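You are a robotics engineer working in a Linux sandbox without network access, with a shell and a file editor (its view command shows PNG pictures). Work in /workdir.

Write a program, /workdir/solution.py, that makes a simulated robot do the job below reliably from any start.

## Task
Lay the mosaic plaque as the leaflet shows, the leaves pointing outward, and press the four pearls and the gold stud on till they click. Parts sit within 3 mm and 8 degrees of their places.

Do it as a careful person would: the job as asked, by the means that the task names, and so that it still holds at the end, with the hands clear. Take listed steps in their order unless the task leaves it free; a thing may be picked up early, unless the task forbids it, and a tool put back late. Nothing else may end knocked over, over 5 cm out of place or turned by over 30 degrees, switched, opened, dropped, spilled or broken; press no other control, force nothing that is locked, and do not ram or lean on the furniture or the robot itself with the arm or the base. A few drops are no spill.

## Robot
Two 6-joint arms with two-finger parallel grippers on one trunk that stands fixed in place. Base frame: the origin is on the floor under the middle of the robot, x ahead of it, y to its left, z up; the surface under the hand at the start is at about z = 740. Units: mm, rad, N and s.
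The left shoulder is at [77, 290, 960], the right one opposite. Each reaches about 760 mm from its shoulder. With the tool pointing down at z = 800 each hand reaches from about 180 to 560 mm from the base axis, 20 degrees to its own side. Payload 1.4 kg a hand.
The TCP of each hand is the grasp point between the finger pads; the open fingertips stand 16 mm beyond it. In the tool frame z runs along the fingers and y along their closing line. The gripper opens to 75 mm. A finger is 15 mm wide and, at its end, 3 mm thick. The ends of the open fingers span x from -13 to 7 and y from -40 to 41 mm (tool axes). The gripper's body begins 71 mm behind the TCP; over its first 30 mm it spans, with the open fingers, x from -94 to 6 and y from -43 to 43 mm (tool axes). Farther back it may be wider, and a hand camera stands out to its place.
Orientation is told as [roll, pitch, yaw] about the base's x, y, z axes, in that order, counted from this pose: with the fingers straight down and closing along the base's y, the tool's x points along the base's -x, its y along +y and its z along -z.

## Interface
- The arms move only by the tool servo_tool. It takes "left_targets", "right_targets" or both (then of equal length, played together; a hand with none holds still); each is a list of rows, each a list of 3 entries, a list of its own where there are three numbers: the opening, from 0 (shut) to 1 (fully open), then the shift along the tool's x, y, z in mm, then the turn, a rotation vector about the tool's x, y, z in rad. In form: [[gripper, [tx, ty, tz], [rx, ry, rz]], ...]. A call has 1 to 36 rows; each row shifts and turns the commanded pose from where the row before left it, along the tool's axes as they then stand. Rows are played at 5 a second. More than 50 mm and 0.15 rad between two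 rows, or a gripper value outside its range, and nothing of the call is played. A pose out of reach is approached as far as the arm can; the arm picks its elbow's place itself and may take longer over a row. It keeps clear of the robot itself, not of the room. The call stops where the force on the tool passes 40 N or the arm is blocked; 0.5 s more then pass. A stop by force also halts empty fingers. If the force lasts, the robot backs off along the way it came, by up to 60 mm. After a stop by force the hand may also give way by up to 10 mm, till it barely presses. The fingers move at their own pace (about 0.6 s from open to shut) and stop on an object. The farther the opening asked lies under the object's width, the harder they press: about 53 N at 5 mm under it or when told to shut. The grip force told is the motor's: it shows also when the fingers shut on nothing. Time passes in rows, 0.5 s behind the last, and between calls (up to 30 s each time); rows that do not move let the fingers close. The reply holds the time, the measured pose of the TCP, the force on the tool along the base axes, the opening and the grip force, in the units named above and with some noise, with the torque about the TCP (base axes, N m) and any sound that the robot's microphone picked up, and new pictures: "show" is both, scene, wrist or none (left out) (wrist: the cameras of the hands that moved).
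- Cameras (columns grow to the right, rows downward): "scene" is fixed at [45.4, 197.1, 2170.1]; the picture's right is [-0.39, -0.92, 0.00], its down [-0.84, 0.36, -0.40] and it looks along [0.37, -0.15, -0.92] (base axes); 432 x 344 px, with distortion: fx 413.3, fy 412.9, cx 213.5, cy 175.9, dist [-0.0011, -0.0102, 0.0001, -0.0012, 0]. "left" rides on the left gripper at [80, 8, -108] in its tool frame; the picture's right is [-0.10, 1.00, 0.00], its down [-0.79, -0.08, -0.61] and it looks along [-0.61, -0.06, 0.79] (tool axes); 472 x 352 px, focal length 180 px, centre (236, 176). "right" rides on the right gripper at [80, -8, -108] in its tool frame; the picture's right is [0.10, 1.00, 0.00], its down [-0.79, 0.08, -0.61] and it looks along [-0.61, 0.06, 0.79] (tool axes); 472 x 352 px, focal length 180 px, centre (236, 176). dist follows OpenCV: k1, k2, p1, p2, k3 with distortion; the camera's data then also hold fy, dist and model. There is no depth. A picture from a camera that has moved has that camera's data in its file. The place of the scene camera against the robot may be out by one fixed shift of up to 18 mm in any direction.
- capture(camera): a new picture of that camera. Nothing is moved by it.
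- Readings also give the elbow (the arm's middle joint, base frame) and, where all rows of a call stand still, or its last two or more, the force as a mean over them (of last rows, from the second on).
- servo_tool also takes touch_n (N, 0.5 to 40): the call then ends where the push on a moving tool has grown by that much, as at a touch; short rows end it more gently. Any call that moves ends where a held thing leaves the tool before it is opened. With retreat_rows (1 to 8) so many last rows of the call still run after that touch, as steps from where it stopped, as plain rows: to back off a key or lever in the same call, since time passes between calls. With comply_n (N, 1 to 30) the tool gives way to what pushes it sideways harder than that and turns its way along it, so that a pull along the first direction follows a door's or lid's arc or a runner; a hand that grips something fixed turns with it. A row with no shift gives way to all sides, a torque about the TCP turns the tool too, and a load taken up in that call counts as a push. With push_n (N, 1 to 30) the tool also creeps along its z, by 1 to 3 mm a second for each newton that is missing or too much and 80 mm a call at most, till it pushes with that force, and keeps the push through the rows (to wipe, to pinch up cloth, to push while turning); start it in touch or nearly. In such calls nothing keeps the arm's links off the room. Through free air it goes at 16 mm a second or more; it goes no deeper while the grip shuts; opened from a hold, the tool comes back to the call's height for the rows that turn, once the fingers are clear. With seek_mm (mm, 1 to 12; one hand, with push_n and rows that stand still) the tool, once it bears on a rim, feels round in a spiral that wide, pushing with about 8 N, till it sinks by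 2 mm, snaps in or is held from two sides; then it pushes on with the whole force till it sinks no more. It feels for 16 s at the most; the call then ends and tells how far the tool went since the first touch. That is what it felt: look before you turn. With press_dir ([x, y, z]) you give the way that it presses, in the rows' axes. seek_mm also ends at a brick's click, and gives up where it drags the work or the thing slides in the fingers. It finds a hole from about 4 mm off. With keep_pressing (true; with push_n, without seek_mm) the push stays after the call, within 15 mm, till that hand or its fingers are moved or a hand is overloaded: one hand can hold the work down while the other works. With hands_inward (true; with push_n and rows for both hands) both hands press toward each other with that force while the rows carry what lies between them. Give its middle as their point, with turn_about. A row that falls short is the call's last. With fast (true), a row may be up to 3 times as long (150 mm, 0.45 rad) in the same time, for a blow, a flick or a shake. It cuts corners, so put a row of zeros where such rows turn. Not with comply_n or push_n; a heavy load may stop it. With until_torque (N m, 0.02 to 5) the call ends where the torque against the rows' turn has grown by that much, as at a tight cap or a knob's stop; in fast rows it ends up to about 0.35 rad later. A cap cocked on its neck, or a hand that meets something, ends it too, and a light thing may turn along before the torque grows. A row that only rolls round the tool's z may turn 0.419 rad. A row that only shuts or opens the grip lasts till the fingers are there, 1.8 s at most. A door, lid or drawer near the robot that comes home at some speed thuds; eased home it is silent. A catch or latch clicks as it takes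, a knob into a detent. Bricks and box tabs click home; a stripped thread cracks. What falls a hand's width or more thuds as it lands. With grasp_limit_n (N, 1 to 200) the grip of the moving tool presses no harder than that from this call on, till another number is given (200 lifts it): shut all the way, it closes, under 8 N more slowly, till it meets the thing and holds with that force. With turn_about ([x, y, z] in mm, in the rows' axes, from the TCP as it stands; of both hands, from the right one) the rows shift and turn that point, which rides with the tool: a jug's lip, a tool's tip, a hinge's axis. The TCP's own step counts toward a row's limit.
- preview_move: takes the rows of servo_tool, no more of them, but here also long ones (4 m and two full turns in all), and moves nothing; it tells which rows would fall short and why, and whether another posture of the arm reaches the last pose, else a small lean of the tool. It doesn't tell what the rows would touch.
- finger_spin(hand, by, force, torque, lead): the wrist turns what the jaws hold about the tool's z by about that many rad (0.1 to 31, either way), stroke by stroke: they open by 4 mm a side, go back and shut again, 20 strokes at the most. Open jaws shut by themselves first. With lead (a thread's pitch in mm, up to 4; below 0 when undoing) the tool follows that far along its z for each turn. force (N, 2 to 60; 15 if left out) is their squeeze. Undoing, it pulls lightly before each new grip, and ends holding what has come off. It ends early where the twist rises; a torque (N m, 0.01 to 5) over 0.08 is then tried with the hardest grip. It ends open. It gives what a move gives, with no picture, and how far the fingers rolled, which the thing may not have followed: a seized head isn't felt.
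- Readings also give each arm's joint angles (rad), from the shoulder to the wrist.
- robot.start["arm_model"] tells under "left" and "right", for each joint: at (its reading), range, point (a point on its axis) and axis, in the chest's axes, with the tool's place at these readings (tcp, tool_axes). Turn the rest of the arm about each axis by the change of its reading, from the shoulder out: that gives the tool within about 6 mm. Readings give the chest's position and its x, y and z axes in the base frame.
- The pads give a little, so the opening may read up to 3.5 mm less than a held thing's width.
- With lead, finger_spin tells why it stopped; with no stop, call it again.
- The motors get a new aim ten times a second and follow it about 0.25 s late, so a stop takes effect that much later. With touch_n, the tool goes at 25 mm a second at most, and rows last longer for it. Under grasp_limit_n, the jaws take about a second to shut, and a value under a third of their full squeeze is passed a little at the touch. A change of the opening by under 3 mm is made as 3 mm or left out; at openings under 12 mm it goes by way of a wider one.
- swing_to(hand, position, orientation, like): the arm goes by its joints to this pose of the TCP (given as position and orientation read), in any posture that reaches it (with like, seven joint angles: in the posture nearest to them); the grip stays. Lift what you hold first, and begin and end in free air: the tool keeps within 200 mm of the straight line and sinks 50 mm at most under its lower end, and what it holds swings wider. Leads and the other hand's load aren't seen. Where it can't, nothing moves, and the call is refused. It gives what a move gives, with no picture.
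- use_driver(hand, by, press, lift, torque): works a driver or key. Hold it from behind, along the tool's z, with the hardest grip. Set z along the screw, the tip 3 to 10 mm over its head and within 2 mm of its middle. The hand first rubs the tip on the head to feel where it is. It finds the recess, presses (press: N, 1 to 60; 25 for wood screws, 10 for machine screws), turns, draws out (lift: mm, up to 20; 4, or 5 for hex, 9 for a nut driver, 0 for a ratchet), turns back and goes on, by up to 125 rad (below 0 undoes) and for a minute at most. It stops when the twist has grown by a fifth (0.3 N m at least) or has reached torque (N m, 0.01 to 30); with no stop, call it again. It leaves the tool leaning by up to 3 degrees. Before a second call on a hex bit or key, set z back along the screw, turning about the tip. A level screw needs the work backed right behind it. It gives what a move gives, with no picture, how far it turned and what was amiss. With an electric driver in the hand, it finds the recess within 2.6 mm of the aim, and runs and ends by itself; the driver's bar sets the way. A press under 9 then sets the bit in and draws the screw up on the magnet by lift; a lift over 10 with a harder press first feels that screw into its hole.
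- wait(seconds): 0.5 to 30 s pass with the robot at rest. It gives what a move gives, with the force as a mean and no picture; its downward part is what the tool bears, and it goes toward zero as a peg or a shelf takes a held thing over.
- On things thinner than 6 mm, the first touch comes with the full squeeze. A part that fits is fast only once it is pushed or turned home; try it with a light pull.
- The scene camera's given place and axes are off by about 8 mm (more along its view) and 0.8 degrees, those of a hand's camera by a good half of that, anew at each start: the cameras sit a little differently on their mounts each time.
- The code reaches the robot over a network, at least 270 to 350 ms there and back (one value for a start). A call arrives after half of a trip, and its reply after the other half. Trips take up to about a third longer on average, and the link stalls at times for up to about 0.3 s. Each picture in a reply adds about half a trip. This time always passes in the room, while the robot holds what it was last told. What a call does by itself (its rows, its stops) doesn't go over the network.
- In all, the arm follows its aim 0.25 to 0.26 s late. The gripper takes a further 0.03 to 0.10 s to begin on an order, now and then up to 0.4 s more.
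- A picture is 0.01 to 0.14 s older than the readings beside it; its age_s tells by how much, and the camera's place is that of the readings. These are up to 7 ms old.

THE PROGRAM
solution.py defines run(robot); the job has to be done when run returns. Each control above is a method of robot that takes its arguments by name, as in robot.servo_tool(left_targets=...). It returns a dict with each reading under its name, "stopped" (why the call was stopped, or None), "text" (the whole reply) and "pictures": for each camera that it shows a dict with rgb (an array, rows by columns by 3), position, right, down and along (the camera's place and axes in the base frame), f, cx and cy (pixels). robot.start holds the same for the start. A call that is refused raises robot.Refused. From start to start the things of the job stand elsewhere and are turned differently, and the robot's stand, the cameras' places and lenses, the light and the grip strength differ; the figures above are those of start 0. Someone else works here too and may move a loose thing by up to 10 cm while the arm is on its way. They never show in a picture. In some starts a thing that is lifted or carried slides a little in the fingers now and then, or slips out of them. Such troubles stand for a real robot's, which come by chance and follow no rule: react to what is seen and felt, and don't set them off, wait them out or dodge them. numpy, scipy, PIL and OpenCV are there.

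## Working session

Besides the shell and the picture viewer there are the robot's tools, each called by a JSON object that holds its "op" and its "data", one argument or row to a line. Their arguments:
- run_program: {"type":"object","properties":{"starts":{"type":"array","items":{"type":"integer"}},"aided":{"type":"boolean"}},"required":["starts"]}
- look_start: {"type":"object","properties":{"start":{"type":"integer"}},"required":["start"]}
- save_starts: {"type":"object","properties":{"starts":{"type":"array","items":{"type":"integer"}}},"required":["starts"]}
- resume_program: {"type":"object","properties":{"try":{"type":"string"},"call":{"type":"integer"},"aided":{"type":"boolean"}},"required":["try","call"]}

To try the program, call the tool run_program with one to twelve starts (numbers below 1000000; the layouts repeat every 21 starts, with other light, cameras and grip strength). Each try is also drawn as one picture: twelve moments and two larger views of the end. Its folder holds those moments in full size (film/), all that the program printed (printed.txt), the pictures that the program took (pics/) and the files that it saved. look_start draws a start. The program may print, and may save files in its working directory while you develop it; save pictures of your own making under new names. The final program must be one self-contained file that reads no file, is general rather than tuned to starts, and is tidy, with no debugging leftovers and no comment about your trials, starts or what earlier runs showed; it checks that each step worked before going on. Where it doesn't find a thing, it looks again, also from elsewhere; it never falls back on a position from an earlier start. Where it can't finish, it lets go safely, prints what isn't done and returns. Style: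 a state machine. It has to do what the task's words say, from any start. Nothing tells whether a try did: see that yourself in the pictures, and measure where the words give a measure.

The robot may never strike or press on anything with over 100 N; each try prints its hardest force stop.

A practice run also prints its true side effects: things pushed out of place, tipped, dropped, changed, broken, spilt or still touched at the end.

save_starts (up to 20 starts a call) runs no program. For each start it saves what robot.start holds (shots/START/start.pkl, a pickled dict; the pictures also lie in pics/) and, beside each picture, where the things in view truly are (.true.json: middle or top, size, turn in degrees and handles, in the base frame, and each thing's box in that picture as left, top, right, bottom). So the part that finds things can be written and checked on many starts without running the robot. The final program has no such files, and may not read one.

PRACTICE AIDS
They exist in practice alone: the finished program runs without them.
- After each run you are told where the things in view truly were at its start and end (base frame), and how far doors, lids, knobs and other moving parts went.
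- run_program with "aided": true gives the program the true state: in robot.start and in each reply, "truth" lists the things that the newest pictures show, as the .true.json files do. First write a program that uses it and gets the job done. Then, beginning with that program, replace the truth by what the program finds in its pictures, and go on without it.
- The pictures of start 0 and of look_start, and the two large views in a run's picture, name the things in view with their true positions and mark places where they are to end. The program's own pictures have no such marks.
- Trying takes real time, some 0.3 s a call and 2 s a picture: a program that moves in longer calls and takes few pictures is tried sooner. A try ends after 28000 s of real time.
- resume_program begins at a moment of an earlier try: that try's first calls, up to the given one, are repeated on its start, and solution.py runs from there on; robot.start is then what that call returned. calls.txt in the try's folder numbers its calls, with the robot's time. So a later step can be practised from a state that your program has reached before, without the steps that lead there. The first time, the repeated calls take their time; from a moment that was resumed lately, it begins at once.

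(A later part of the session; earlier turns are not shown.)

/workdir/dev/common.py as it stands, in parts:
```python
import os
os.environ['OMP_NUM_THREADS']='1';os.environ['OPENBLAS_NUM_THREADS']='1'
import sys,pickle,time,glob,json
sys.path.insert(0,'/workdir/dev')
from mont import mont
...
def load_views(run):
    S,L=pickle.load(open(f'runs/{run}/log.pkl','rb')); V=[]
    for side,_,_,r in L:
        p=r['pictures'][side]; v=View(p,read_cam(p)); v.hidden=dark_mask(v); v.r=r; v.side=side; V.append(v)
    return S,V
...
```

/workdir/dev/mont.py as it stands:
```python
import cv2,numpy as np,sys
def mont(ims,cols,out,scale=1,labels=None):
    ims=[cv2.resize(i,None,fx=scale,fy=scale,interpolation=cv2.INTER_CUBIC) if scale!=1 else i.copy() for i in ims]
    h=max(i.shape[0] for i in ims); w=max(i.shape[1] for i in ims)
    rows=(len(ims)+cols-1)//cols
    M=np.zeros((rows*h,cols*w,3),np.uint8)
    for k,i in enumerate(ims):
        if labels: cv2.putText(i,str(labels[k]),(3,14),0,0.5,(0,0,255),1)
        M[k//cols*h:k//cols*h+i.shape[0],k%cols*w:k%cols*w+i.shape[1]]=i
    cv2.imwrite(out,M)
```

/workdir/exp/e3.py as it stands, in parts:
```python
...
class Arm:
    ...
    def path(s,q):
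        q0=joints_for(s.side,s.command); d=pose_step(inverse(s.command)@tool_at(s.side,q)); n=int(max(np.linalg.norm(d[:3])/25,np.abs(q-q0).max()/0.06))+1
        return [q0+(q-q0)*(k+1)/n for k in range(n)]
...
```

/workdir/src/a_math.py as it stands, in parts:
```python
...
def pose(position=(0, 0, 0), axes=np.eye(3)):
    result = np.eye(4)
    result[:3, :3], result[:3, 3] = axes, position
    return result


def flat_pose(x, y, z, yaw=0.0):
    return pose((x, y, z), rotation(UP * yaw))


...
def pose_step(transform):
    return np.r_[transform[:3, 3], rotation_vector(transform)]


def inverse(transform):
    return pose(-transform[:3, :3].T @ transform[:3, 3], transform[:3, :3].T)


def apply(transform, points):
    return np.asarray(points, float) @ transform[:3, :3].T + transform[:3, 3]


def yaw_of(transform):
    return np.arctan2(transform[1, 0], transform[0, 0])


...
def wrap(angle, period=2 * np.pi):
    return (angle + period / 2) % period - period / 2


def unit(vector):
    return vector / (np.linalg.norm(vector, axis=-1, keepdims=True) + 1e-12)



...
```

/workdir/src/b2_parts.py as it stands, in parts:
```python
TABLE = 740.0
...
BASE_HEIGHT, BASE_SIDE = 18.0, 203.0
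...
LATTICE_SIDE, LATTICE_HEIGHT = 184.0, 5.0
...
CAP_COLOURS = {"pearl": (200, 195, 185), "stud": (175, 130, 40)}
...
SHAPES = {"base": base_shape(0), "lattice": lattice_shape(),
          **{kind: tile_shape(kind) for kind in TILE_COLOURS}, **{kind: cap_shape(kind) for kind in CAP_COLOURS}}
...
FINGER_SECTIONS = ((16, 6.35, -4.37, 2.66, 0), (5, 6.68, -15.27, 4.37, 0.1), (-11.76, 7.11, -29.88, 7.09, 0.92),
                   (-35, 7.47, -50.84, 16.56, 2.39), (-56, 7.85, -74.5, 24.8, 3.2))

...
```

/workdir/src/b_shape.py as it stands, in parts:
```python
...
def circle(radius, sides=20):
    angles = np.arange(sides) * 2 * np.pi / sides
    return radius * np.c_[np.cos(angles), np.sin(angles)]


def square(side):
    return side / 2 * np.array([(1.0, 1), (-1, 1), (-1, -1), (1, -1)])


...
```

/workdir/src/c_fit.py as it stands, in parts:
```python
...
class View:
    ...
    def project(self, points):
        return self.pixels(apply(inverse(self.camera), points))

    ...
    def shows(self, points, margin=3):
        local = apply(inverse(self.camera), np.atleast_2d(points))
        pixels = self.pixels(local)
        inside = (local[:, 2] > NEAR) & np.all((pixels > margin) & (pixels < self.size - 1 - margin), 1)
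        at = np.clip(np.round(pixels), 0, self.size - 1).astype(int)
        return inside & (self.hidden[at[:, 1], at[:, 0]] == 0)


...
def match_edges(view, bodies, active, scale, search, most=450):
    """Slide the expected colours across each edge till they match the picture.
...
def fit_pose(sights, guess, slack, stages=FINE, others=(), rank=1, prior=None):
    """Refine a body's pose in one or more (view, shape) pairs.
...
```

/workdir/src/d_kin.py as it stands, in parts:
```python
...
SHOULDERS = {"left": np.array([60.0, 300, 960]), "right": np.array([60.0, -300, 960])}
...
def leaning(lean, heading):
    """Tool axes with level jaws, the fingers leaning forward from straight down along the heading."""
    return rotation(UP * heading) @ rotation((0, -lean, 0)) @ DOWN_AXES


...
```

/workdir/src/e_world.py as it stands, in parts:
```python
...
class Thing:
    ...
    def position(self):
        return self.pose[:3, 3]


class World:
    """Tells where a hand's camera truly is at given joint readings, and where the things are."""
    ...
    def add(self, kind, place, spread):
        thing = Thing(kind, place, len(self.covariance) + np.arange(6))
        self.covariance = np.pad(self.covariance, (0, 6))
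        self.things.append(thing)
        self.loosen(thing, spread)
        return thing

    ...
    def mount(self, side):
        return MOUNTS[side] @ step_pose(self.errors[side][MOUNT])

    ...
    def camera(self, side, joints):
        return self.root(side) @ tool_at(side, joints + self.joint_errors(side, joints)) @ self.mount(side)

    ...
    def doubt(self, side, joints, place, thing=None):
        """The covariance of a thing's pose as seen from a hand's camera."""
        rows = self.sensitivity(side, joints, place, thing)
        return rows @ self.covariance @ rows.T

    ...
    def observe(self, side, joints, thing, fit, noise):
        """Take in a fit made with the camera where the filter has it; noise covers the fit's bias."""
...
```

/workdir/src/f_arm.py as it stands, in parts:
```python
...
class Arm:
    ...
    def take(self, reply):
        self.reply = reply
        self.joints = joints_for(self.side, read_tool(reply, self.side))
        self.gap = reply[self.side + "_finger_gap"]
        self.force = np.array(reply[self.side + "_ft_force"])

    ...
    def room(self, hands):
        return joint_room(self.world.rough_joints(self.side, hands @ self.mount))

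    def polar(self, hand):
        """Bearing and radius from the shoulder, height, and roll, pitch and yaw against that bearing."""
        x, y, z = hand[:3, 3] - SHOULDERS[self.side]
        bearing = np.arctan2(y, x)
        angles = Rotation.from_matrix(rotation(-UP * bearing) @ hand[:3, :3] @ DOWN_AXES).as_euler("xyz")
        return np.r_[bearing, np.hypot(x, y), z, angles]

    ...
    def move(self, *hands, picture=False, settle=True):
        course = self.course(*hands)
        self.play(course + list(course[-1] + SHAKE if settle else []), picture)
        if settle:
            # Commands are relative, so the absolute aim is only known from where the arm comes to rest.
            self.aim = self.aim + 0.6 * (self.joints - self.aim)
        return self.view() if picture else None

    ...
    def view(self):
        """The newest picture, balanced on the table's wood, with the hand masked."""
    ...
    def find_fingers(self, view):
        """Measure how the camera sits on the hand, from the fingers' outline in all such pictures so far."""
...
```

```bash
cd /workdir && rm -f .gitignore && sed -i 's/(-56, 7.85, -74.5, 24.8, 3.2))/(-62, 8.0, -81.3, 27.1, 3.5))/' src/b2_parts.py && cat > src/g_find.py <<'E'


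# ---------------------------------------------------------------------------
# Finding and following the parts in the hand cameras' pictures
# ---------------------------------------------------------------------------

MAP_STEP = 3.0
MAP_GRID = np.stack(np.meshgrid(np.arange(120, 820, MAP_STEP), np.arange(-600, 700, MAP_STEP), indexing="ij"), -1)


def plate_guesses(view, kind):
    """Poses at which the base's or the lattice's pattern best matches the picture as seen from above."""
    height = TABLE + BASE_HEIGHT + (LATTICE_HEIGHT + 1) * (kind == "lattice")
    points = np.c_[MAP_GRID.reshape(-1, 2), np.full(MAP_GRID.size // 2, height)]
    where = view.project(points).reshape(MAP_GRID.shape).astype(np.float32)
    red, green, blue = cv2.split(cv2.remap(view.rgb, where, None, cv2.INTER_LINEAR) + 1)
    seen = view.shows(points).reshape(red.shape)
    pattern = np.zeros((111, 111), np.float32)

    def paint(outlines, value):
        cv2.fillPoly(pattern, [np.round((o[:, 1::-1] / MAP_STEP + 55) * 8).astype(np.int32) for o in outlines], value, shift=3)

    if kind == "base":
        feature = np.clip((np.sqrt(red * blue) / green - 1.35) / 0.15, -1, 1)
        paint([square(BASE_SIDE + 30)], -1)
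        paint([square(BASE_SIDE)], 1)
    else:
        feature = np.clip((np.minimum(green, blue) - 155) / 35, -1, 1)
        paint([square(LATTICE_SIDE + 14)], -1)
        paint([SHAPES[kind].vertices[loop] for loop in SHAPES[kind].loops[-1]], 1)
    yaws = np.arange(-45, 45, 4)
    scores = np.array([cv2.filter2D(feature * seen, -1, cv2.warpAffine(
        pattern, cv2.getRotationMatrix2D((55, 55), float(yaw), 1), pattern.shape)) for yaw in yaws])
    best, guesses = scores.max(0), []
    for _ in range(3):
        i, j = np.unravel_index(np.argmax(best), best.shape)
        if best[i, j] > 0.15 * np.abs(pattern).sum():
            z = height - LATTICE_HEIGHT * (kind == "lattice")
            guesses.append(flat_pose(*MAP_GRID[i, j], z, np.radians(yaws[np.argmax(scores[:, i, j])])))
        cv2.circle(best, (int(j), int(i)), 8, 0, -1)
    return guesses


def fit_bias(view, thing):
    """The covariance of the error that a fit shares among all its edges; it is greatest along the line of sight."""
    sight = apply(inverse(thing.pose), view.camera[:3, 3])
    depth, turn = ((0.001, 0.001) if thing.kind in ("base", "lattice") else
                   (0.02, 0.04) if thing.kind in CAP_COLOURS else (0.005, 0.008))
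    noise = np.diag(np.square([0.0006 * np.linalg.norm(sight)] * 3 + [turn] * 3))
    noise[:3, :3] += np.outer(sight, sight) * depth ** 2
    return noise


def stages_for(view, place, doubt, size):
    pixels = (np.sqrt(np.trace(doubt[:3, :3])) + size * np.sqrt(np.trace(doubt[3:, 3:]))) * view.focal
    pixels /= np.linalg.norm(view.camera[:3, 3] - place[:3, 3])
    return FINE if pixels < 2 else COARSE if pixels < 7 or size < 50 else WIDE
E
cat > dev/c2.py <<'E'
import os
os.environ['OMP_NUM_THREADS']='1';os.environ['OPENBLAS_NUM_THREADS']='1'
import sys,pickle,time,glob,json
sys.path.insert(0,'/workdir/dev')
from mont import mont
from plot import plot
for f in sorted(glob.glob('/workdir/src/*.py'),key=lambda f:f.replace('b2_','b_z')): exec(compile(open(f).read(),f,'exec'))
np.set_printoptions(precision=2,suppress=True,linewidth=200)
class Stub:
    def __init__(s,start): s.start=start
def overlay(v,bodies,z=3,active=None,crop=None,at=None):
    im=cv2.resize(v.rgb[:,:,::-1].clip(0,255).astype(np.uint8),None,fx=z,fy=z,interpolation=cv2.INTER_CUBIC)
    m=match_edges(v,bodies,active or len(bodies),1,1.5,3000) if bodies else None
    if m is not None:
        for p,g,o in zip(m['pixels'],m['good'],m['offset']):
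            cv2.circle(im,tuple(np.round(((p+.5)*z-.5)*4).astype(int)),3,(0,255,0) if g and abs(o)<.7 else (255,0,0),-1,cv2.LINE_AA,2)
    if crop:
        c=v.project(bodies[0][1][:3,3]+[0,0,6] if at is None else at)*z; im=cv2.getRectSubPix(im,(crop,crop),tuple(np.clip(c,0,np.array(im.shape[1::-1])-1)))
    return cv2.rotate(im,cv2.ROTATE_180)
def true_things(start):
    out={}
    for f in glob.glob(f'/workdir/shots/{start%21}/pics/*.true.json'):
        for t in json.load(open(f))['things']: out[(t['name'],tuple(t['centre']))]=t
    return list(out.values())
E
cat > dev/t12.py <<'E'
from c2 import *
for s in range(20):
    S=pickle.load(open(f'shots/{s}/start.pkl','rb')); T=true_things(s); b=[t for t in T if t['name']=='plaque base'][0]; out=[]
    for side in('left','right'):
        W=World(); A=Arm(Stub(S),side,W); t0=time.time(); v=A.view(); f=A.find_fingers(v); t1=time.time()
        out+=[side[0],'%.2f'%f.score,pose_step(f.pose)[:3].round(1)]
        if side=='left':
            for g in plate_guesses(v,'base')[:1]:
                d=W.doubt(side,v.joints,g)+np.diag(np.square([20,20,1,.003,.003,.2]))
                f=fit_pose([(v,SHAPES['base'])],g,d,WIDE); out+=[(g[:2,3]-b['centre'][:2]).round(),'%.2f %d'%(f.score,f.count),(f.pose[:3,3]-b['centre']).round(),'%.0f'%np.degrees(wrap(yaw_of(f.pose)-np.radians(b['yaw']),np.pi/2)),'t %.2f %.2f'%(t1-t0,time.time()-t1)]
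    print(s,*out)
E
python3 dev/t12.py
```

```text
0 l 0.90 [ 1.6  6.8 -9.1] [-29.  11.] 0.93 278 [-20.  12.  -9.] -5 t 0.04 0.13 r 0.97 [-3.2  2.9 -2.6]
1 l 0.90 [ 5.3  4.4 -5.8] [-21.  49.] 0.94 207 [-8. 45. -6.] 0 t 0.03 0.12 r 0.97 [-1.1 -0.8 -2.9]
2 l 0.78 [4.5 4.1 1.3] [-14.  -1.] 0.89 291 [-9.  1. -2.] -0 t 0.03 0.12 r 0.94 [ 1.8 -1.1 -2.4]
3 l 0.88 [ 3.5 -0.2 -3. ] [-21.  -5.] 0.96 337 [-17.  -2.  -5.] -3 t 0.03 0.13 r 0.97 [-3.4  2.4  0.8]
4 l 0.80 [ 6.9  4.9 -4.7] [-13.   5.] 0.92 270 [-10.   8.   4.] 3 t 0.03 0.12 r 0.97 [ 0.9 -4.1 -2.8]
5 l 0.92 [-6.8  0.7  3.5] [14. -2.] 0.91 279 [16. -1.  4.] 4 t 0.03 0.13 r 0.91 [ 0.2 -0.4  3.3]
6 l 0.89 [ 4.7  3.4 -1.9] [-19.  -8.] 0.94 335 [-13.  -3.  -2.] -5 t 0.03 0.13 r 0.96 [-5.9 -1.8 -0.1]
7 l 0.86 [ 3.9  1.1 -4.4] [  5. -14.] 0.91 348 [  3. -13.   9.] -2 t 0.03 0.14 r 0.97 [ 0.6  2.1 -9.8]
8 l 0.92 [ 6.2 -1.7 -7. ] [-19.   2.] 0.95 337 [-15.  -0.   0.] -2 t 0.03 0.13 r 0.93 [ 1.2 -0.7 -4.1]
9 l 0.83 [ 2.1 -1.1  4. ] [-29.  -6.] 0.97 277 [-18.  -3. -11.] -1 t 0.03 0.12 r 0.93 [-4.  -2.8  2.2]
10 l 0.92 [-5.6 -5.3  0.3] [16. -8.] 0.96 277 [15. -7.  8.] 4 t 0.03 0.13 r 0.83 [-3.7  1.   6.9]
11 l 0.87 [ -2.3  -1.5 -12.2] [-1.  1.] 0.95 375 [-0.  2.  8.] -0 t 0.03 0.14 r 0.96 [ 0.2 -0.4 -9.1]
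12 l 0.88 [-2.7  1.  -2.5] [  2. -16.] 0.99 330 [  3. -16.   8.] -4 t 0.03 0.13 r 0.93 [-6.7  2.7  6.2]
13 l 0.92 [-5.8 -1.8 -1.5] [-2. -4.] 0.96 295 [ 3. -1.  1.] 4 t 0.03 0.12 r 0.98 [  3.6   1.4 -13.4]
14 l 0.87 [ 6.3  0.2 -3.2] [-18.  14.] 0.96 269 [-10.   9.  -4.] -3 t 0.03 0.12 r 0.93 [ 1.3 -0.5  0.6]
15 l 0.83 [ 2.3  1.1 -5.4] [-12. -15.] 0.93 246 [-10. -13.   6.] 0 t 0.03 0.12 r 0.97 [-1.8 -1.  -7.2]
16 l 0.84 [-3.9  3.8  5. ] [ -1. -12.] 0.94 318 [ 4. -8. -4.] -5 t 0.04 0.13 r 0.91 [-4.5 -0.1  5.7]
17 l 0.78 [-3.4  1.3  9.7] [-24.  26.] 0.77 239 [ -8.   0. -12.] -1 t 0.04 0.13 r 0.87 [-1.7  5.3  6.7]
18 l 0.84 [ 5.   1.9 -3.4] [-14. -18.] 0.93 313 [-11. -15.   3.] -1 t 0.03 0.13 r 0.94 [-4.2  0.5  4.2]
19 l 0.90 [-4.8 -3.2 -0.2] [11.  0.] 0.96 284 [13. -0.  6.] 1 t 0.03 0.13 r 0.97 [-3.5  1.  -1.3]
```

```bash
cd /workdir && cat > build.sh <<'E'
#!/bin/sh
# usage: build.sh [extra files]
cat src/a_math.py src/b_shape.py src/b2_parts.py src/c_fit.py src/d_kin.py src/e_world.py src/f_arm.py src/g_*.py $(ls src/[h-z]_*.py 2>/dev/null) "$@" > solution.py
python3 -m py_compile solution.py
E
chmod +x build.sh
cat > exp/e4.py <<'E'

import pickle
def viewpoint(arm,point,distance,swing=0.0,lean_wanted=0.1):
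    bearing=np.arctan2(*(point-SHOULDERS[arm.side])[1::-1]); best=None
    for lean in np.radians(np.arange(-10,46,5)):
        for off in (swing,swing*.6,swing*.3):
            axes=leaning(lean,bearing+off); sight=axes@arm.mount[:3,:3]@unit(np.array([0,-.42,1]))
            hand=pose(point-sight*distance-axes@arm.mount[:3,3],axes)
            if arm.room(hand)<.1 or arm.polar(hand)[1]<310: continue
            cost=abs(lean-lean_wanted)+abs(off-swing)
            if best is None or cost<best[0]: best=cost,hand
    return best and best[1]
def run(robot):
    W=World(); arms={s:Arm(robot,s,W) for s in('left','right')}; log=[]
    park=lambda A:A.move(pose((300,430 if A.side=='left' else -430,930),leaning(0,0)),settle=False)
    def look(A,point,d,swing=0,lean=.1,tag=''):
        h=viewpoint(A,np.array(point,float),d,swing,lean)
        if h is None: print('no view',A.side,point); return
        try: v=A.move(h,picture=True)
        except Trouble as e: print(e,A.reply['text'][-200:]); return
        log.append((tag,A.side,A.reply)); return v
    def track(v,t):
        d=W.doubt(v.arm.side,v.joints,t.pose,t); f=fit_pose([(v,t.shape)],t.pose,4*d+np.diag([.5,.5,.5,.005,.005,.005])**2,stages_for(v,t.pose,d,100))
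        if f.score>.6: W.observe(v.arm.side,v.joints,t,f,fit_bias(v,t)); v.camera=W.camera(v.arm.side,v.joints)
        return f
    park(arms['right']); L=arms['left']; v=look(L,(450,100,758),330,tag='cal'); L.find_fingers(v)
    base=W.add('base',plate_guesses(v,'base')[0],[30,30,.01,.001,.001,.2]); track(v,base)
    for side,A in arms.items():
        for g,d,sw,lean in [(30,260,.7,.1),(60,220,-.7,.35),(20,200,0,.55),(45,240,0,0)]:
            A.opening=g; v=look(A,base.position,d,sw,lean,'cal')
            if v: A.find_fingers(v); track(v,base)
        A.opening=75
        pts=[(560,base.position[1]+245),(430,base.position[1]+250),(380,base.position[1]+170),(440,base.position[1]+320)] if side=='left' else [(620,base.position[1]-150),(450,base.position[1]-180),(370,-100),(400,-350),(600,base.position[1]-400),(600,base.position[1]-270)]
        for p in pts: look(A,(*p,750),200 if side=='left' else 230,0,.1,'survey')
        park(A)
    pickle.dump((robot.start,log),open('log.pkl','wb'))
E
./build.sh exp/e4.py
```

```text
(no output)
```

{"op": "run_program", "data": {
  "starts": [1,2,3,5,7,14,17,18]
}}

```text
start 1: the program ran to its end; ended at 104 s after 22 calls; force stops 0; side effects: none; picture: runs/011_start1/film.png
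truly, at the start (base frame, mm): plaque base middle [507.0, 74.0, 755.0], turned -93.0 degrees; mosaic lattice middle [593.0, 345.0, 762.0], turned -83.0 degrees; daisy tile middle [527.0, -167.0, 756.0], turned 7.0 degrees; daisy tile middle [415.0, -307.0, 753.0], turned 145.0 degrees; daisy tile middle [673.0, -270.0, 756.0], turned -114.0 degrees; daisy tile middle [593.0, -101.0, 756.0], turned -7.0 degrees; leaf tile middle [363.0, -144.0, 748.0], turned 61.0 degrees; leaf tile middle [527.0, -299.0, 756.0], turned -92.0 degrees; leaf tile middle [593.0, -233.0, 756.0], turned -85.0 degrees; leaf tile middle [669.0, -126.0, 756.0], turned -109.0 degrees; clover tile middle [461.0, -167.0, 756.0], turned -84.0 degrees; clover tile middle [350.0, -229.0, 748.0], turned 16.0 degrees; clover tile middle [527.0, -101.0, 756.0], turned -84.0 degrees; clover tile middle [593.0, -167.0, 756.0], turned 180.0 degrees; pegged tile middle [527.0, -233.0, 760.0], turned -91.0 degrees; corner pearl middle [447.0, 405.0, 755.0], turned -173.0 degrees
truly, at the end (base frame, mm): plaque base middle [507.0, 74.0, 755.0], turned -93.0 degrees; mosaic lattice middle [593.0, 345.0, 762.0], turned -83.0 degrees; daisy tile middle [527.0, -167.0, 756.0], turned 7.0 degrees; daisy tile middle [415.0, -307.0, 753.0], turned 145.0 degrees; daisy tile middle [673.0, -270.0, 756.0], turned -114.0 degrees; leaf tile middle [363.0, -144.0, 748.0], turned 61.0 degrees; leaf tile middle [527.0, -299.0, 756.0], turned -92.0 degrees; leaf tile middle [593.0, -233.0, 756.0], turned -85.0 degrees; leaf tile middle [669.0, -126.0, 756.0], turned -109.0 degrees; clover tile middle [461.0, -167.0, 756.0], turned -84.0 degrees; clover tile middle [350.0, -229.0, 748.0], turned 16.0 degrees;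 clover tile middle [527.0, -101.0, 756.0], turned -84.0 degrees; corner pearl middle [447.0, 405.0, 755.0], turned -173.0 degrees; corner pearl middle [454.0, 354.0, 755.0], turned -173.0 degrees; corner pearl middle [460.0, 302.0, 755.0], turned -173.0 degrees; corner pearl middle [455.0, 237.0, 755.0], turned -168.0 degrees

start 2: the program ran to its end; ended at 109 s after 22 calls; force stops 0; side effects: none; picture: runs/011_start2/film.png
truly, at the start (base frame, mm): plaque base middle [407.0, 136.0, 755.0], turned 102.0 degrees; mosaic lattice middle [545.0, 390.0, 762.0], turned -90.0 degrees; daisy tile middle [477.0, -117.0, 756.0], turned 7.0 degrees; daisy tile middle [411.0, -183.0, 756.0], turned 0.0 degrees; daisy tile middle [596.0, -265.0, 756.0], turned -4.0 degrees; daisy tile middle [543.0, -51.0, 756.0], turned -7.0 degrees; leaf tile middle [368.0, -43.0, 754.0], turned -149.0 degrees; leaf tile middle [493.0, -257.0, 756.0], turned -83.0 degrees; leaf tile middle [543.0, -183.0, 756.0], turned -85.0 degrees; leaf tile middle [624.0, -109.0, 756.0], turned -164.0 degrees; clover tile middle [275.0, -126.0, 748.0], turned -139.0 degrees; clover tile middle [411.0, -249.0, 756.0], turned -179.0 degrees; clover tile middle [477.0, -51.0, 756.0], turned -84.0 degrees; clover tile middle [543.0, -117.0, 756.0], turned 180.0 degrees; pegged tile middle [629.0, -187.0, 760.0], turned 104.0 degrees; corner pearl middle [428.0, 454.0, 755.0], turned -165.0 degrees
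truly, at the end (base frame, mm): plaque base middle [407.0, 136.0, 755.0], turned 102.0 degrees; mosaic lattice middle [545.0, 390.0, 762.0], turned -90.0 degrees; daisy tile middle [477.0, -117.0, 756.0], turned 7.0 degrees; daisy tile middle [411.0, -183.0, 756.0], turned 0.0 degrees; daisy tile middle [596.0, -265.0, 756.0], turned -4.0 degrees; daisy tile middle [543.0, -51.0, 756.0], turned -7.0 degrees; leaf tile middle [368.0, -43.0, 754.0], turned -149.0 degrees; leaf tile middle [543.0, -183.0, 756.0], turned -85.0 degrees; leaf tile middle [624.0, -109.0, 756.0], turned -164.0 degrees; clover tile middle [275.0, -126.0, 748.0], turned -139.0 degrees; clover tile middle [411.0, -249.0, 756.0], turned -179.0 degrees; clover tile middle [477.0, -51.0, 756.0], turned -84.0 degrees; clover tile middle [543.0, -117.0, 756.0], turned 180.0 degrees; pegged tile middle [629.0, -187.0, 760.0], turned 104.0 degrees; corner pearl middle [428.0, 454.0, 755.0], turned -165.0 degrees; corner pearl middle [408.0, 416.0, 755.0], turned 180.0 degrees

start 3: the program ran to its end; ended at 112 s after 23 calls; force stops 0; side effects: none; picture: runs/011_start3/film.png
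truly, at the start (base frame, mm): plaque base middle [444.0, 200.0, 755.0], turned -87.0 degrees; mosaic lattice middle [545.0, 440.0, 762.0], turned -90.0 degrees; daisy tile middle [477.0, -67.0, 756.0], turned 7.0 degrees; daisy tile middle [293.0, -147.0, 748.0], turned 170.0 degrees; daisy tile middle [536.0, -221.0, 756.0], turned -9.0 degrees; daisy tile middle [564.0, 33.0, 756.0], turned -103.0 degrees; leaf tile middle [411.0, -1.0, 756.0], turned -178.0 degrees; leaf tile middle [651.0, -210.0, 754.0], turned -133.0 degrees; leaf tile middle [543.0, -133.0, 756.0], turned -85.0 degrees; leaf tile middle [609.0, -67.0, 756.0], turned -95.0 degrees; clover tile middle [261.0, 30.0, 748.0], turned 101.0 degrees; clover tile middle [366.0, -224.0, 754.0], turned -165.0 degrees; clover tile middle [477.0, -1.0, 756.0], turned -84.0 degrees; clover tile middle [543.0, -67.0, 756.0], turned 180.0 degrees; pegged tile middle [477.0, -133.0, 760.0], turned -91.0 degrees; corner pearl middle [406.0, 502.0, 755.0], turned 121.0 degrees
truly, at the end (base frame, mm): plaque base middle [444.0, 200.0, 755.0], turned -87.0 degrees; mosaic lattice middle [545.0, 440.0, 762.0], turned -90.0 degrees; daisy tile middle [477.0, -67.0, 756.0], turned 7.0 degrees; daisy tile middle [293.0, -147.0, 748.0], turned 170.0 degrees; daisy tile middle [536.0, -221.0, 756.0], turned -9.0 degrees; daisy tile middle [564.0, 33.0, 756.0], turned -103.0 degrees; leaf tile middle [411.0, -1.0, 756.0], turned -178.0 degrees; leaf tile middle [651.0, -210.0, 754.0], turned -133.0 degrees; leaf tile middle [543.0, -133.0, 756.0], turned -85.0 degrees; leaf tile middle [609.0, -67.0, 756.0], turned -95.0 degrees; clover tile middle [261.0, 30.0, 748.0], turned 101.0 degrees; clover tile middle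 [366.0, -224.0, 754.0], turned -165.0 degrees; clover tile middle [477.0, -1.0, 756.0], turned -84.0 degrees; clover tile middle [543.0, -67.0, 756.0], turned 180.0 degrees; pegged tile middle [477.0, -133.0, 760.0], turned -91.0 degrees; corner pearl middle [406.0, 502.0, 755.0], turned 121.0 degrees

start 5: the program ran to its end; ended at 108 s after 22 calls; force stops 0; side effects: none; picture: runs/011_start5/film.png
truly, at the start (base frame, mm): plaque base middle [415.0, -10.0, 755.0], turned -179.0 degrees; mosaic lattice middle [545.0, 240.0, 762.0], turned -90.0 degrees; daisy tile middle [477.0, -267.0, 756.0], turned 7.0 degrees; daisy tile middle [411.0, -333.0, 756.0], turned 0.0 degrees; daisy tile middle [525.0, -411.0, 756.0], turned 46.0 degrees; daisy tile middle [624.0, -432.0, 756.0], turned -93.0 degrees; leaf tile middle [259.0, -191.0, 748.0], turned 117.0 degrees; leaf tile middle [655.0, -346.0, 753.0], turned -109.0 degrees; leaf tile middle [543.0, -333.0, 756.0], turned -85.0 degrees; leaf tile middle [627.0, -261.0, 756.0], turned -84.0 degrees; clover tile middle [411.0, -267.0, 756.0], turned -84.0 degrees; clover tile middle [395.0, -423.0, 756.0], turned 135.0 degrees; clover tile middle [477.0, -201.0, 756.0], turned -84.0 degrees; clover tile middle [543.0, -267.0, 756.0], turned 180.0 degrees; pegged tile middle [338.0, -314.0, 752.0], turned -179.0 degrees; corner pearl middle [408.0, 318.0, 755.0], turned 180.0 degrees
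truly, at the end (base frame, mm): plaque base middle [415.0, -10.0, 755.0], turned -179.0 degrees; mosaic lattice middle [545.0, 240.0, 762.0], turned -90.0 degrees; daisy tile middle [477.0, -267.0, 756.0], turned 7.0 degrees; daisy tile middle [411.0, -333.0, 756.0], turned 0.0 degrees; daisy tile middle [525.0, -411.0, 756.0], turned 46.0 degrees; daisy tile middle [624.0, -432.0, 756.0], turned -93.0 degrees; leaf tile middle [259.0, -191.0, 748.0], turned 117.0 degrees; leaf tile middle [655.0, -346.0, 753.0], turned -109.0 degrees; leaf tile middle [543.0, -333.0, 756.0], turned -85.0 degrees; leaf tile middle [627.0, -261.0, 756.0], turned -84.0 degrees; clover tile middle [411.0, -267.0, 756.0], turned -84.0 degrees; clover tile middle [395.0, -423.0, 756.0], turned 135.0 degrees; clover tile middle [477.0, -201.0, 756.0], turned -84.0 degrees; clover tile middle [543.0, -267.0, 756.0], turned 180.0 degrees; pegged tile middle [338.0, -314.0, 752.0], turned -179.0 degrees; corner pearl middle [408.0, 318.0, 755.0], turned 180.0 degrees

start 7: the program ran to its end; ended at 108 s after 22 calls; force stops 0; side effects: none; picture: runs/011_start7/film.png
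truly, at the start (base frame, mm): plaque base middle [394.0, 47.0, 755.0], turned -3.0 degrees; mosaic lattice middle [597.0, 287.0, 762.0], turned -89.0 degrees; daisy tile middle [527.0, -217.0, 756.0], turned 7.0 degrees; daisy tile middle [386.0, -312.0, 748.0], turned 112.0 degrees; daisy tile middle [593.0, -349.0, 756.0], turned 8.0 degrees; daisy tile middle [625.0, -143.0, 756.0], turned 87.0 degrees; leaf tile middle [317.0, -124.0, 748.0], turned 51.0 degrees; leaf tile middle [681.0, -295.0, 756.0], turned -105.0 degrees; leaf tile middle [593.0, -283.0, 756.0], turned -85.0 degrees; leaf tile middle [692.0, -216.0, 756.0], turned -71.0 degrees; clover tile middle [344.0, -237.0, 748.0], turned 170.0 degrees; clover tile middle [501.0, -358.0, 756.0], turned -122.0 degrees; clover tile middle [527.0, -151.0, 756.0], turned -84.0 degrees; clover tile middle [593.0, -217.0, 756.0], turned 180.0 degrees; pegged tile middle [527.0, -283.0, 760.0], turned -91.0 degrees; corner pearl middle [473.0, 375.0, 755.0], turned -106.0 degrees
truly, at the end (base frame, mm): plaque base middle [394.0, 47.0, 755.0], turned -3.0 degrees; mosaic lattice middle [597.0, 287.0, 762.0], turned -89.0 degrees; daisy tile middle [386.0, -312.0, 748.0], turned 112.0 degrees; daisy tile middle [593.0, -349.0, 756.0], turned 8.0 degrees; daisy tile middle [625.0, -143.0, 756.0], turned 87.0 degrees; leaf tile middle [317.0, -124.0, 748.0], turned 51.0 degrees; leaf tile middle [681.0, -295.0, 756.0], turned -105.0 degrees; leaf tile middle [593.0, -283.0, 756.0], turned -85.0 degrees; leaf tile middle [692.0, -216.0, 756.0], turned -71.0 degrees; clover tile middle [344.0, -237.0, 748.0], turned 170.0 degrees; clover tile middle [501.0, -358.0, 756.0], turned -122.0 degrees; clover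 tile middle [527.0, -151.0, 756.0], turned -84.0 degrees; clover tile middle [593.0, -217.0, 756.0], turned 180.0 degrees; corner pearl middle [473.0, 375.0, 755.0], turned -106.0 degrees; corner pearl middle [460.0, 310.0, 755.0], turned -179.0 degrees; corner pearl middle [458.0, 247.0, 755.0], turned 114.0 degrees

start 14: the program ran to its end; ended at 107 s after 22 calls; force stops 0; side effects: none; picture: runs/011_start14/film.png
truly, at the start (base frame, mm): plaque base middle [501.0, 28.0, 755.0], turned -8.0 degrees; mosaic lattice middle [595.0, 290.0, 762.0], turned -90.0 degrees; daisy tile middle [527.0, -217.0, 756.0], turned 7.0 degrees; daisy tile middle [386.0, -290.0, 748.0], turned -106.0 degrees; daisy tile middle [591.0, -321.0, 756.0], turned -3.0 degrees; daisy tile middle [593.0, -151.0, 756.0], turned -7.0 degrees; leaf tile middle [461.0, -151.0, 756.0], turned -178.0 degrees; leaf tile middle [527.0, -349.0, 756.0], turned -92.0 degrees; leaf tile middle [688.0, -370.0, 756.0], turned 12.0 degrees; leaf tile middle [659.0, -217.0, 756.0], turned -95.0 degrees; clover tile middle [332.0, -172.0, 748.0], turned 87.0 degrees; clover tile middle [413.0, -360.0, 753.0], turned 174.0 degrees; clover tile middle [527.0, -151.0, 756.0], turned -84.0 degrees; clover tile middle [593.0, -217.0, 756.0], turned 180.0 degrees; pegged tile middle [527.0, -283.0, 760.0], turned -91.0 degrees; corner pearl middle [458.0, 368.0, 755.0], turned 180.0 degrees
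truly, at the end (base frame, mm): plaque base middle [501.0, 28.0, 755.0], turned -8.0 degrees; mosaic lattice middle [595.0, 290.0, 762.0], turned -90.0 degrees; daisy tile middle [527.0, -217.0, 756.0], turned 7.0 degrees; daisy tile middle [386.0, -290.0, 748.0], turned -106.0 degrees; daisy tile middle [591.0, -321.0, 756.0], turned -3.0 degrees; daisy tile middle [593.0, -151.0, 756.0], turned -7.0 degrees; leaf tile middle [461.0, -151.0, 756.0], turned -178.0 degrees; leaf tile middle [527.0, -349.0, 756.0], turned -92.0 degrees; leaf tile middle [688.0, -370.0, 756.0], turned 12.0 degrees; leaf tile middle [659.0, -217.0, 756.0], turned -95.0 degrees; clover tile middle [332.0, -172.0, 748.0], turned 87.0 degrees; clover tile middle [413.0, -360.0, 753.0], turned 174.0 degrees; clover tile middle [527.0, -151.0, 756.0], turned -84.0 degrees; clover tile middle [593.0, -217.0, 756.0], turned 180.0 degrees; corner pearl middle [458.0, 368.0, 755.0], turned 180.0 degrees; corner pearl middle [477.0, 332.0, 755.0], turned 32.0 degrees

start 17: the program ran to its end; ended at 111 s after 22 calls; force stops 0; side effects: none; picture: runs/011_start17/film.png
truly, at the start (base frame, mm): plaque base middle [411.0, -14.0, 755.0], turned 15.0 degrees; mosaic lattice middle [601.0, 249.0, 762.0], turned -87.0 degrees; daisy tile middle [527.0, -267.0, 756.0], turned 7.0 degrees; daisy tile middle [404.0, -299.0, 752.0], turned -12.0 degrees; daisy tile middle [593.0, -399.0, 756.0], turned 8.0 degrees; daisy tile middle [605.0, -178.0, 756.0], turned -89.0 degrees; leaf tile middle [447.0, -208.0, 756.0], turned 17.0 degrees; leaf tile middle [527.0, -399.0, 756.0], turned -92.0 degrees; leaf tile middle [675.0, -424.0, 756.0], turned 69.0 degrees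; leaf tile middle [659.0, -267.0, 756.0], turned -95.0 degrees; clover tile middle [309.0, -211.0, 748.0], turned 119.0 degrees; clover tile middle [428.0, -401.0, 756.0], turned 78.0 degrees; clover tile middle [527.0, -201.0, 756.0], turned -84.0 degrees; clover tile middle [593.0, -267.0, 756.0], turned 180.0 degrees; pegged tile middle [527.0, -333.0, 760.0], turned -91.0 degrees; corner pearl middle [460.0, 320.0, 755.0], turned -177.0 degrees
truly, at the end (base frame, mm): plaque base middle [411.0, -14.0, 755.0], turned 15.0 degrees; mosaic lattice middle [601.0, 249.0, 762.0], turned -87.0 degrees; daisy tile middle [404.0, -299.0, 752.0], turned -12.0 degrees; daisy tile middle [593.0, -399.0, 756.0], turned 8.0 degrees; leaf tile middle [447.0, -208.0, 756.0], turned 17.0 degrees; leaf tile middle [527.0, -399.0, 756.0], turned -92.0 degrees; leaf tile middle [675.0, -424.0, 756.0], turned 69.0 degrees; leaf tile middle [659.0, -267.0, 756.0], turned -95.0 degrees; clover tile middle [309.0, -211.0, 748.0], turned 119.0 degrees; clover tile middle [428.0, -401.0, 756.0], turned 78.0 degrees; clover tile middle [593.0, -267.0, 756.0], turned 180.0 degrees; pegged tile middle [527.0, -333.0, 760.0], turned -91.0 degrees; corner pearl middle [460.0, 320.0, 755.0], turned -177.0 degrees; corner pearl middle [476.0, 286.0, 755.0], turned -153.0 degrees; corner pearl middle [477.0, 206.0, 755.0], turned 177.0 degrees; corner pearl middle [416.0, 354.0, 747.0], turned -25.0 degrees

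start 18: the program ran to its end; ended at 107 s after 22 calls; force stops 0; side effects: none; picture: runs/011_start18/film.png
truly, at the start (base frame, mm): plaque base middle [461.0, 48.0, 755.0], turned -3.0 degrees; mosaic lattice middle [590.0, 287.0, 762.0], turned -89.0 degrees; daisy tile middle [527.0, -217.0, 756.0], turned 7.0 degrees; daisy tile middle [444.0, -245.0, 756.0], turned -163.0 degrees; daisy tile middle [607.0, -374.0, 756.0], turned 15.0 degrees; daisy tile middle [603.0, -126.0, 756.0], turned 124.0 degrees; leaf tile middle [461.0, -151.0, 756.0], turned -178.0 degrees; leaf tile middle [527.0, -349.0, 756.0], turned -92.0 degrees; leaf tile middle [705.0, -288.0, 753.0], turned 154.0 degrees; leaf tile middle [659.0, -217.0, 756.0], turned -95.0 degrees; clover tile middle [355.0, -129.0, 748.0], turned -34.0 degrees; clover tile middle [391.0, -369.0, 748.0], turned -170.0 degrees; clover tile middle [527.0, -151.0, 756.0], turned -84.0 degrees; clover tile middle [593.0, -217.0, 756.0], turned 180.0 degrees; pegged tile middle [527.0, -283.0, 760.0], turned -91.0 degrees; corner pearl middle [468.0, 373.0, 755.0], turned 49.0 degrees
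truly, at the end (base frame, mm): plaque base middle [461.0, 48.0, 755.0], turned -3.0 degrees; mosaic lattice middle [590.0, 287.0, 762.0], turned -89.0 degrees; daisy tile middle [527.0, -217.0, 756.0], turned 7.0 degrees; daisy tile middle [444.0, -245.0, 756.0], turned -163.0 degrees; daisy tile middle [607.0, -374.0, 756.0], turned 15.0 degrees; daisy tile middle [603.0, -126.0, 756.0], turned 124.0 degrees; leaf tile middle [461.0, -151.0, 756.0], turned -178.0 degrees; leaf tile middle [527.0, -349.0, 756.0], turned -92.0 degrees; leaf tile middle [705.0, -288.0, 753.0], turned 154.0 degrees; leaf tile middle [659.0, -217.0, 756.0], turned -95.0 degrees; clover tile middle [355.0, -129.0, 748.0], turned -34.0 degrees; clover tile middle [391.0, -369.0, 748.0], turned -170.0 degrees; clover tile middle [527.0, -151.0, 756.0], turned -84.0 degrees; clover tile middle [593.0, -217.0, 756.0], turned 180.0 degrees; pegged tile middle [527.0, -283.0, 760.0], turned -91.0 degrees; corner pearl middle [468.0, 373.0, 755.0], turned 49.0 degrees
```

```bash
cd /workdir && cat > dev/t13.py <<'E'
from c2 import *
def track(W,v,t):
    d=W.doubt(v.arm.side,v.joints,t.pose,t); f=fit_pose([(v,t.shape)],t.pose,4*d+np.diag([.5,.5,.5,.005,.005,.005])**2,stages_for(v,t.pose,d,100))
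    e=pose_step(inverse(t.pose)@f.pose); m=e@np.linalg.solve(d+fit_bias(v,t),e)
    if f.score>.6: W.observe(v.arm.side,v.joints,t,f,fit_bias(v,t)); v.camera=W.camera(v.arm.side,v.joints)
    return f,e,m
def replay(run,verbose=False):
    S,L=pickle.load(open(f'runs/{run}/log.pkl','rb')); W=World(); arms={s:Arm(Stub(S),s,W) for s in('left','right')}; base=None; V=[]
    for tag,side,r in L:
        A=arms[side]; A.take(r); v=A.view(); ff=A.find_fingers(v) if tag=='cal' else None
        if base is None: base=W.add('base',plate_guesses(v,'base')[0],[30,30,.01,.001,.001,.2])
        if v.shows(base.position)[0]:
            f,e,m=track(W,v,base)
            if verbose: print(tag,side[0],'%.2f'%f.score,e[:3],e[3:]*1e3,'%.0f'%m,'' if ff is None else (round(ff.score,2),pose_step(ff.pose)[:3]))
        if verbose and tag=='survey' and L[len(V)-1][0]=='cal': print('   mounts',pose_step(inverse(W.mount(side))@A.mount)*[1,1,1,1e3,1e3,1e3],np.sqrt(np.diag(W.covariance))[W.spans[side][MOUNT]][:3],A.tints[0])
        v.tag=tag; V.append(v)
    return W,arms,base,V
if __name__=='__main__':
    for s in (1,17): W,arms,base,V=replay(f'011_start{s}',True); print(base.position)
    mont([overlay(v,[],1) for v in V[9:]+V[5:9]],4,'v/a.png',0.85)
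E
python3 dev/t13.py
```

```text
cal l 0.87 [  4.53   1.27 -12.41] [76.01 79.48 41.45] 4 (np.float64(0.93), array([ 5.34,  4.31, -5.98]))
cal l 0.95 [ 0.96 -7.45  3.06] [ 1.79 -5.75 -5.18] 4 (np.float64(0.94), array([ 5.36,  4.39, -5.63]))
cal l 0.93 [ 4.27  0.52 -0.9 ] [-6.21  1.86 -3.15] 7 (np.float64(0.93), array([ 5.41,  4.39, -5.83]))
cal l 0.90 [-1.98  0.87 -0.16] [ 0.27  0.57 -1.37] 1 (np.float64(0.94), array([ 5.4 ,  4.43, -5.73]))
cal l 0.87 [1.38 0.75 0.23] [-3.08  3.36 -0.7 ] 17 (np.float64(0.93), array([ 5.44,  4.42, -5.81]))
   mounts [-1.08 -0.42  1.27  2.1   1.92 -5.1 ] [1.13 3.01 2.11] [0.99 1.01 0.98]
survey l 0.62 [ 1.82 -5.48 -2.97] [ 39.81 -15.9   11.5 ] 259 
cal r 0.28 [-34.75  -6.81  13.28] [   7.39 -353.31  -85.81] 85 (np.float64(0.89), array([-0.85, -0.93, -3.03]))
cal r 0.15 [-0.91 -3.94  5.44] [ 49.89  99.73 -61.03] 7 (np.float64(0.91), array([-0.81, -0.89, -3.25]))
cal r 0.13 [ 19.95  60.28 -42.71] [ 184.91 -329.19   83.58] 104 (np.float64(0.91), array([-0.77, -0.9 , -3.29]))
cal r 0.94 [-21.14 -43.57   3.7 ] [ 31.75 -17.13 -85.3 ] 7 (np.float64(0.9), array([-0.72, -0.93, -3.44]))
survey r 0.68 [ 0.52  7.83 -9.6 ] [-21.88  -3.13  -1.29] 38 
   mounts [  1.64  -8.91 -10.34  -6.82   1.13   8.2 ] [3.93 3.73 4.28] [0.96 0.94 0.88]
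survey r 0.94 [-5.38  5.69  4.7 ] [ 16.98  14.74 -12.19] 38 
[525.07 109.3  758.01]
cal l 0.97 [ -2.47  -8.91 -12.  ] [  1.93  11.36 -22.22] 0 (np.float64(0.79), array([-3.43,  1.26,  9.58]))
cal l 0.92 [1.   1.32 0.61] [-11.    11.     0.66] 8 (np.float64(0.81), array([-3.42,  1.27,  9.84]))
cal l 0.97 [-1.86 -2.43 -0.09] [-15.27   7.01   4.83] 7 (np.float64(0.82), array([-3.39,  1.28,  9.72]))
cal l 0.96 [ 0.71 -3.55 -0.4 ] [-1.59  0.7   3.24] 3 (np.float64(0.8), array([-3.37,  1.28,  9.76]))
cal l 0.90 [ 0.04 -0.01  0.88] [ 0.93 -2.81 -0.58] 2 (np.float64(0.81), array([-3.38,  1.28,  9.73]))
   mounts [-1.22  6.2  -4.61  4.04  3.29  0.08] [1.13 2.52 2.02] [1.06 1.07 1.12]
survey l 0.77 [-2.95 -0.29  0.52] [-4.35 -4.51 -1.18] 10 
survey l 0.89 [ 0.42  1.26 -0.49] [ 0.76 -0.4   0.76] 4 
cal r 0.89 [-21.95   1.1   -9.53] [ 27.27  -3.68 -99.71] 3 (np.float64(0.91), array([-1.19,  5.2 ,  6.06]))
cal r 0.96 [8.24 3.44 0.25] [22.38  8.54  2.31] 5 (np.float64(0.85), array([-1.52,  5.3 ,  6.59]))
cal r 0.93 [-2.35  1.32  0.56] [-0.49  2.72 -1.62] 5 (np.float64(0.83), array([-1.47,  5.25,  6.61]))
cal r 0.96 [ 0.33 -0.26  0.52] [-1.19 -0.26 -1.92] 1 (np.float64(0.84), array([-1.47,  5.25,  6.55]))
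   mounts [ 1.06  0.39  0.23  8.25 -5.93  3.08] [1.18 2.3  1.84] [0.94 0.94 0.97]
survey r 0.83 [ 0.83 -1.26 -1.68] [-5.82  1.02  1.02] 2 
survey r 0.91 [-0.75 -0.17  0.35] [-5.04  0.94 -2.91] 12 
[413.23 -10.5  758.  ]
```

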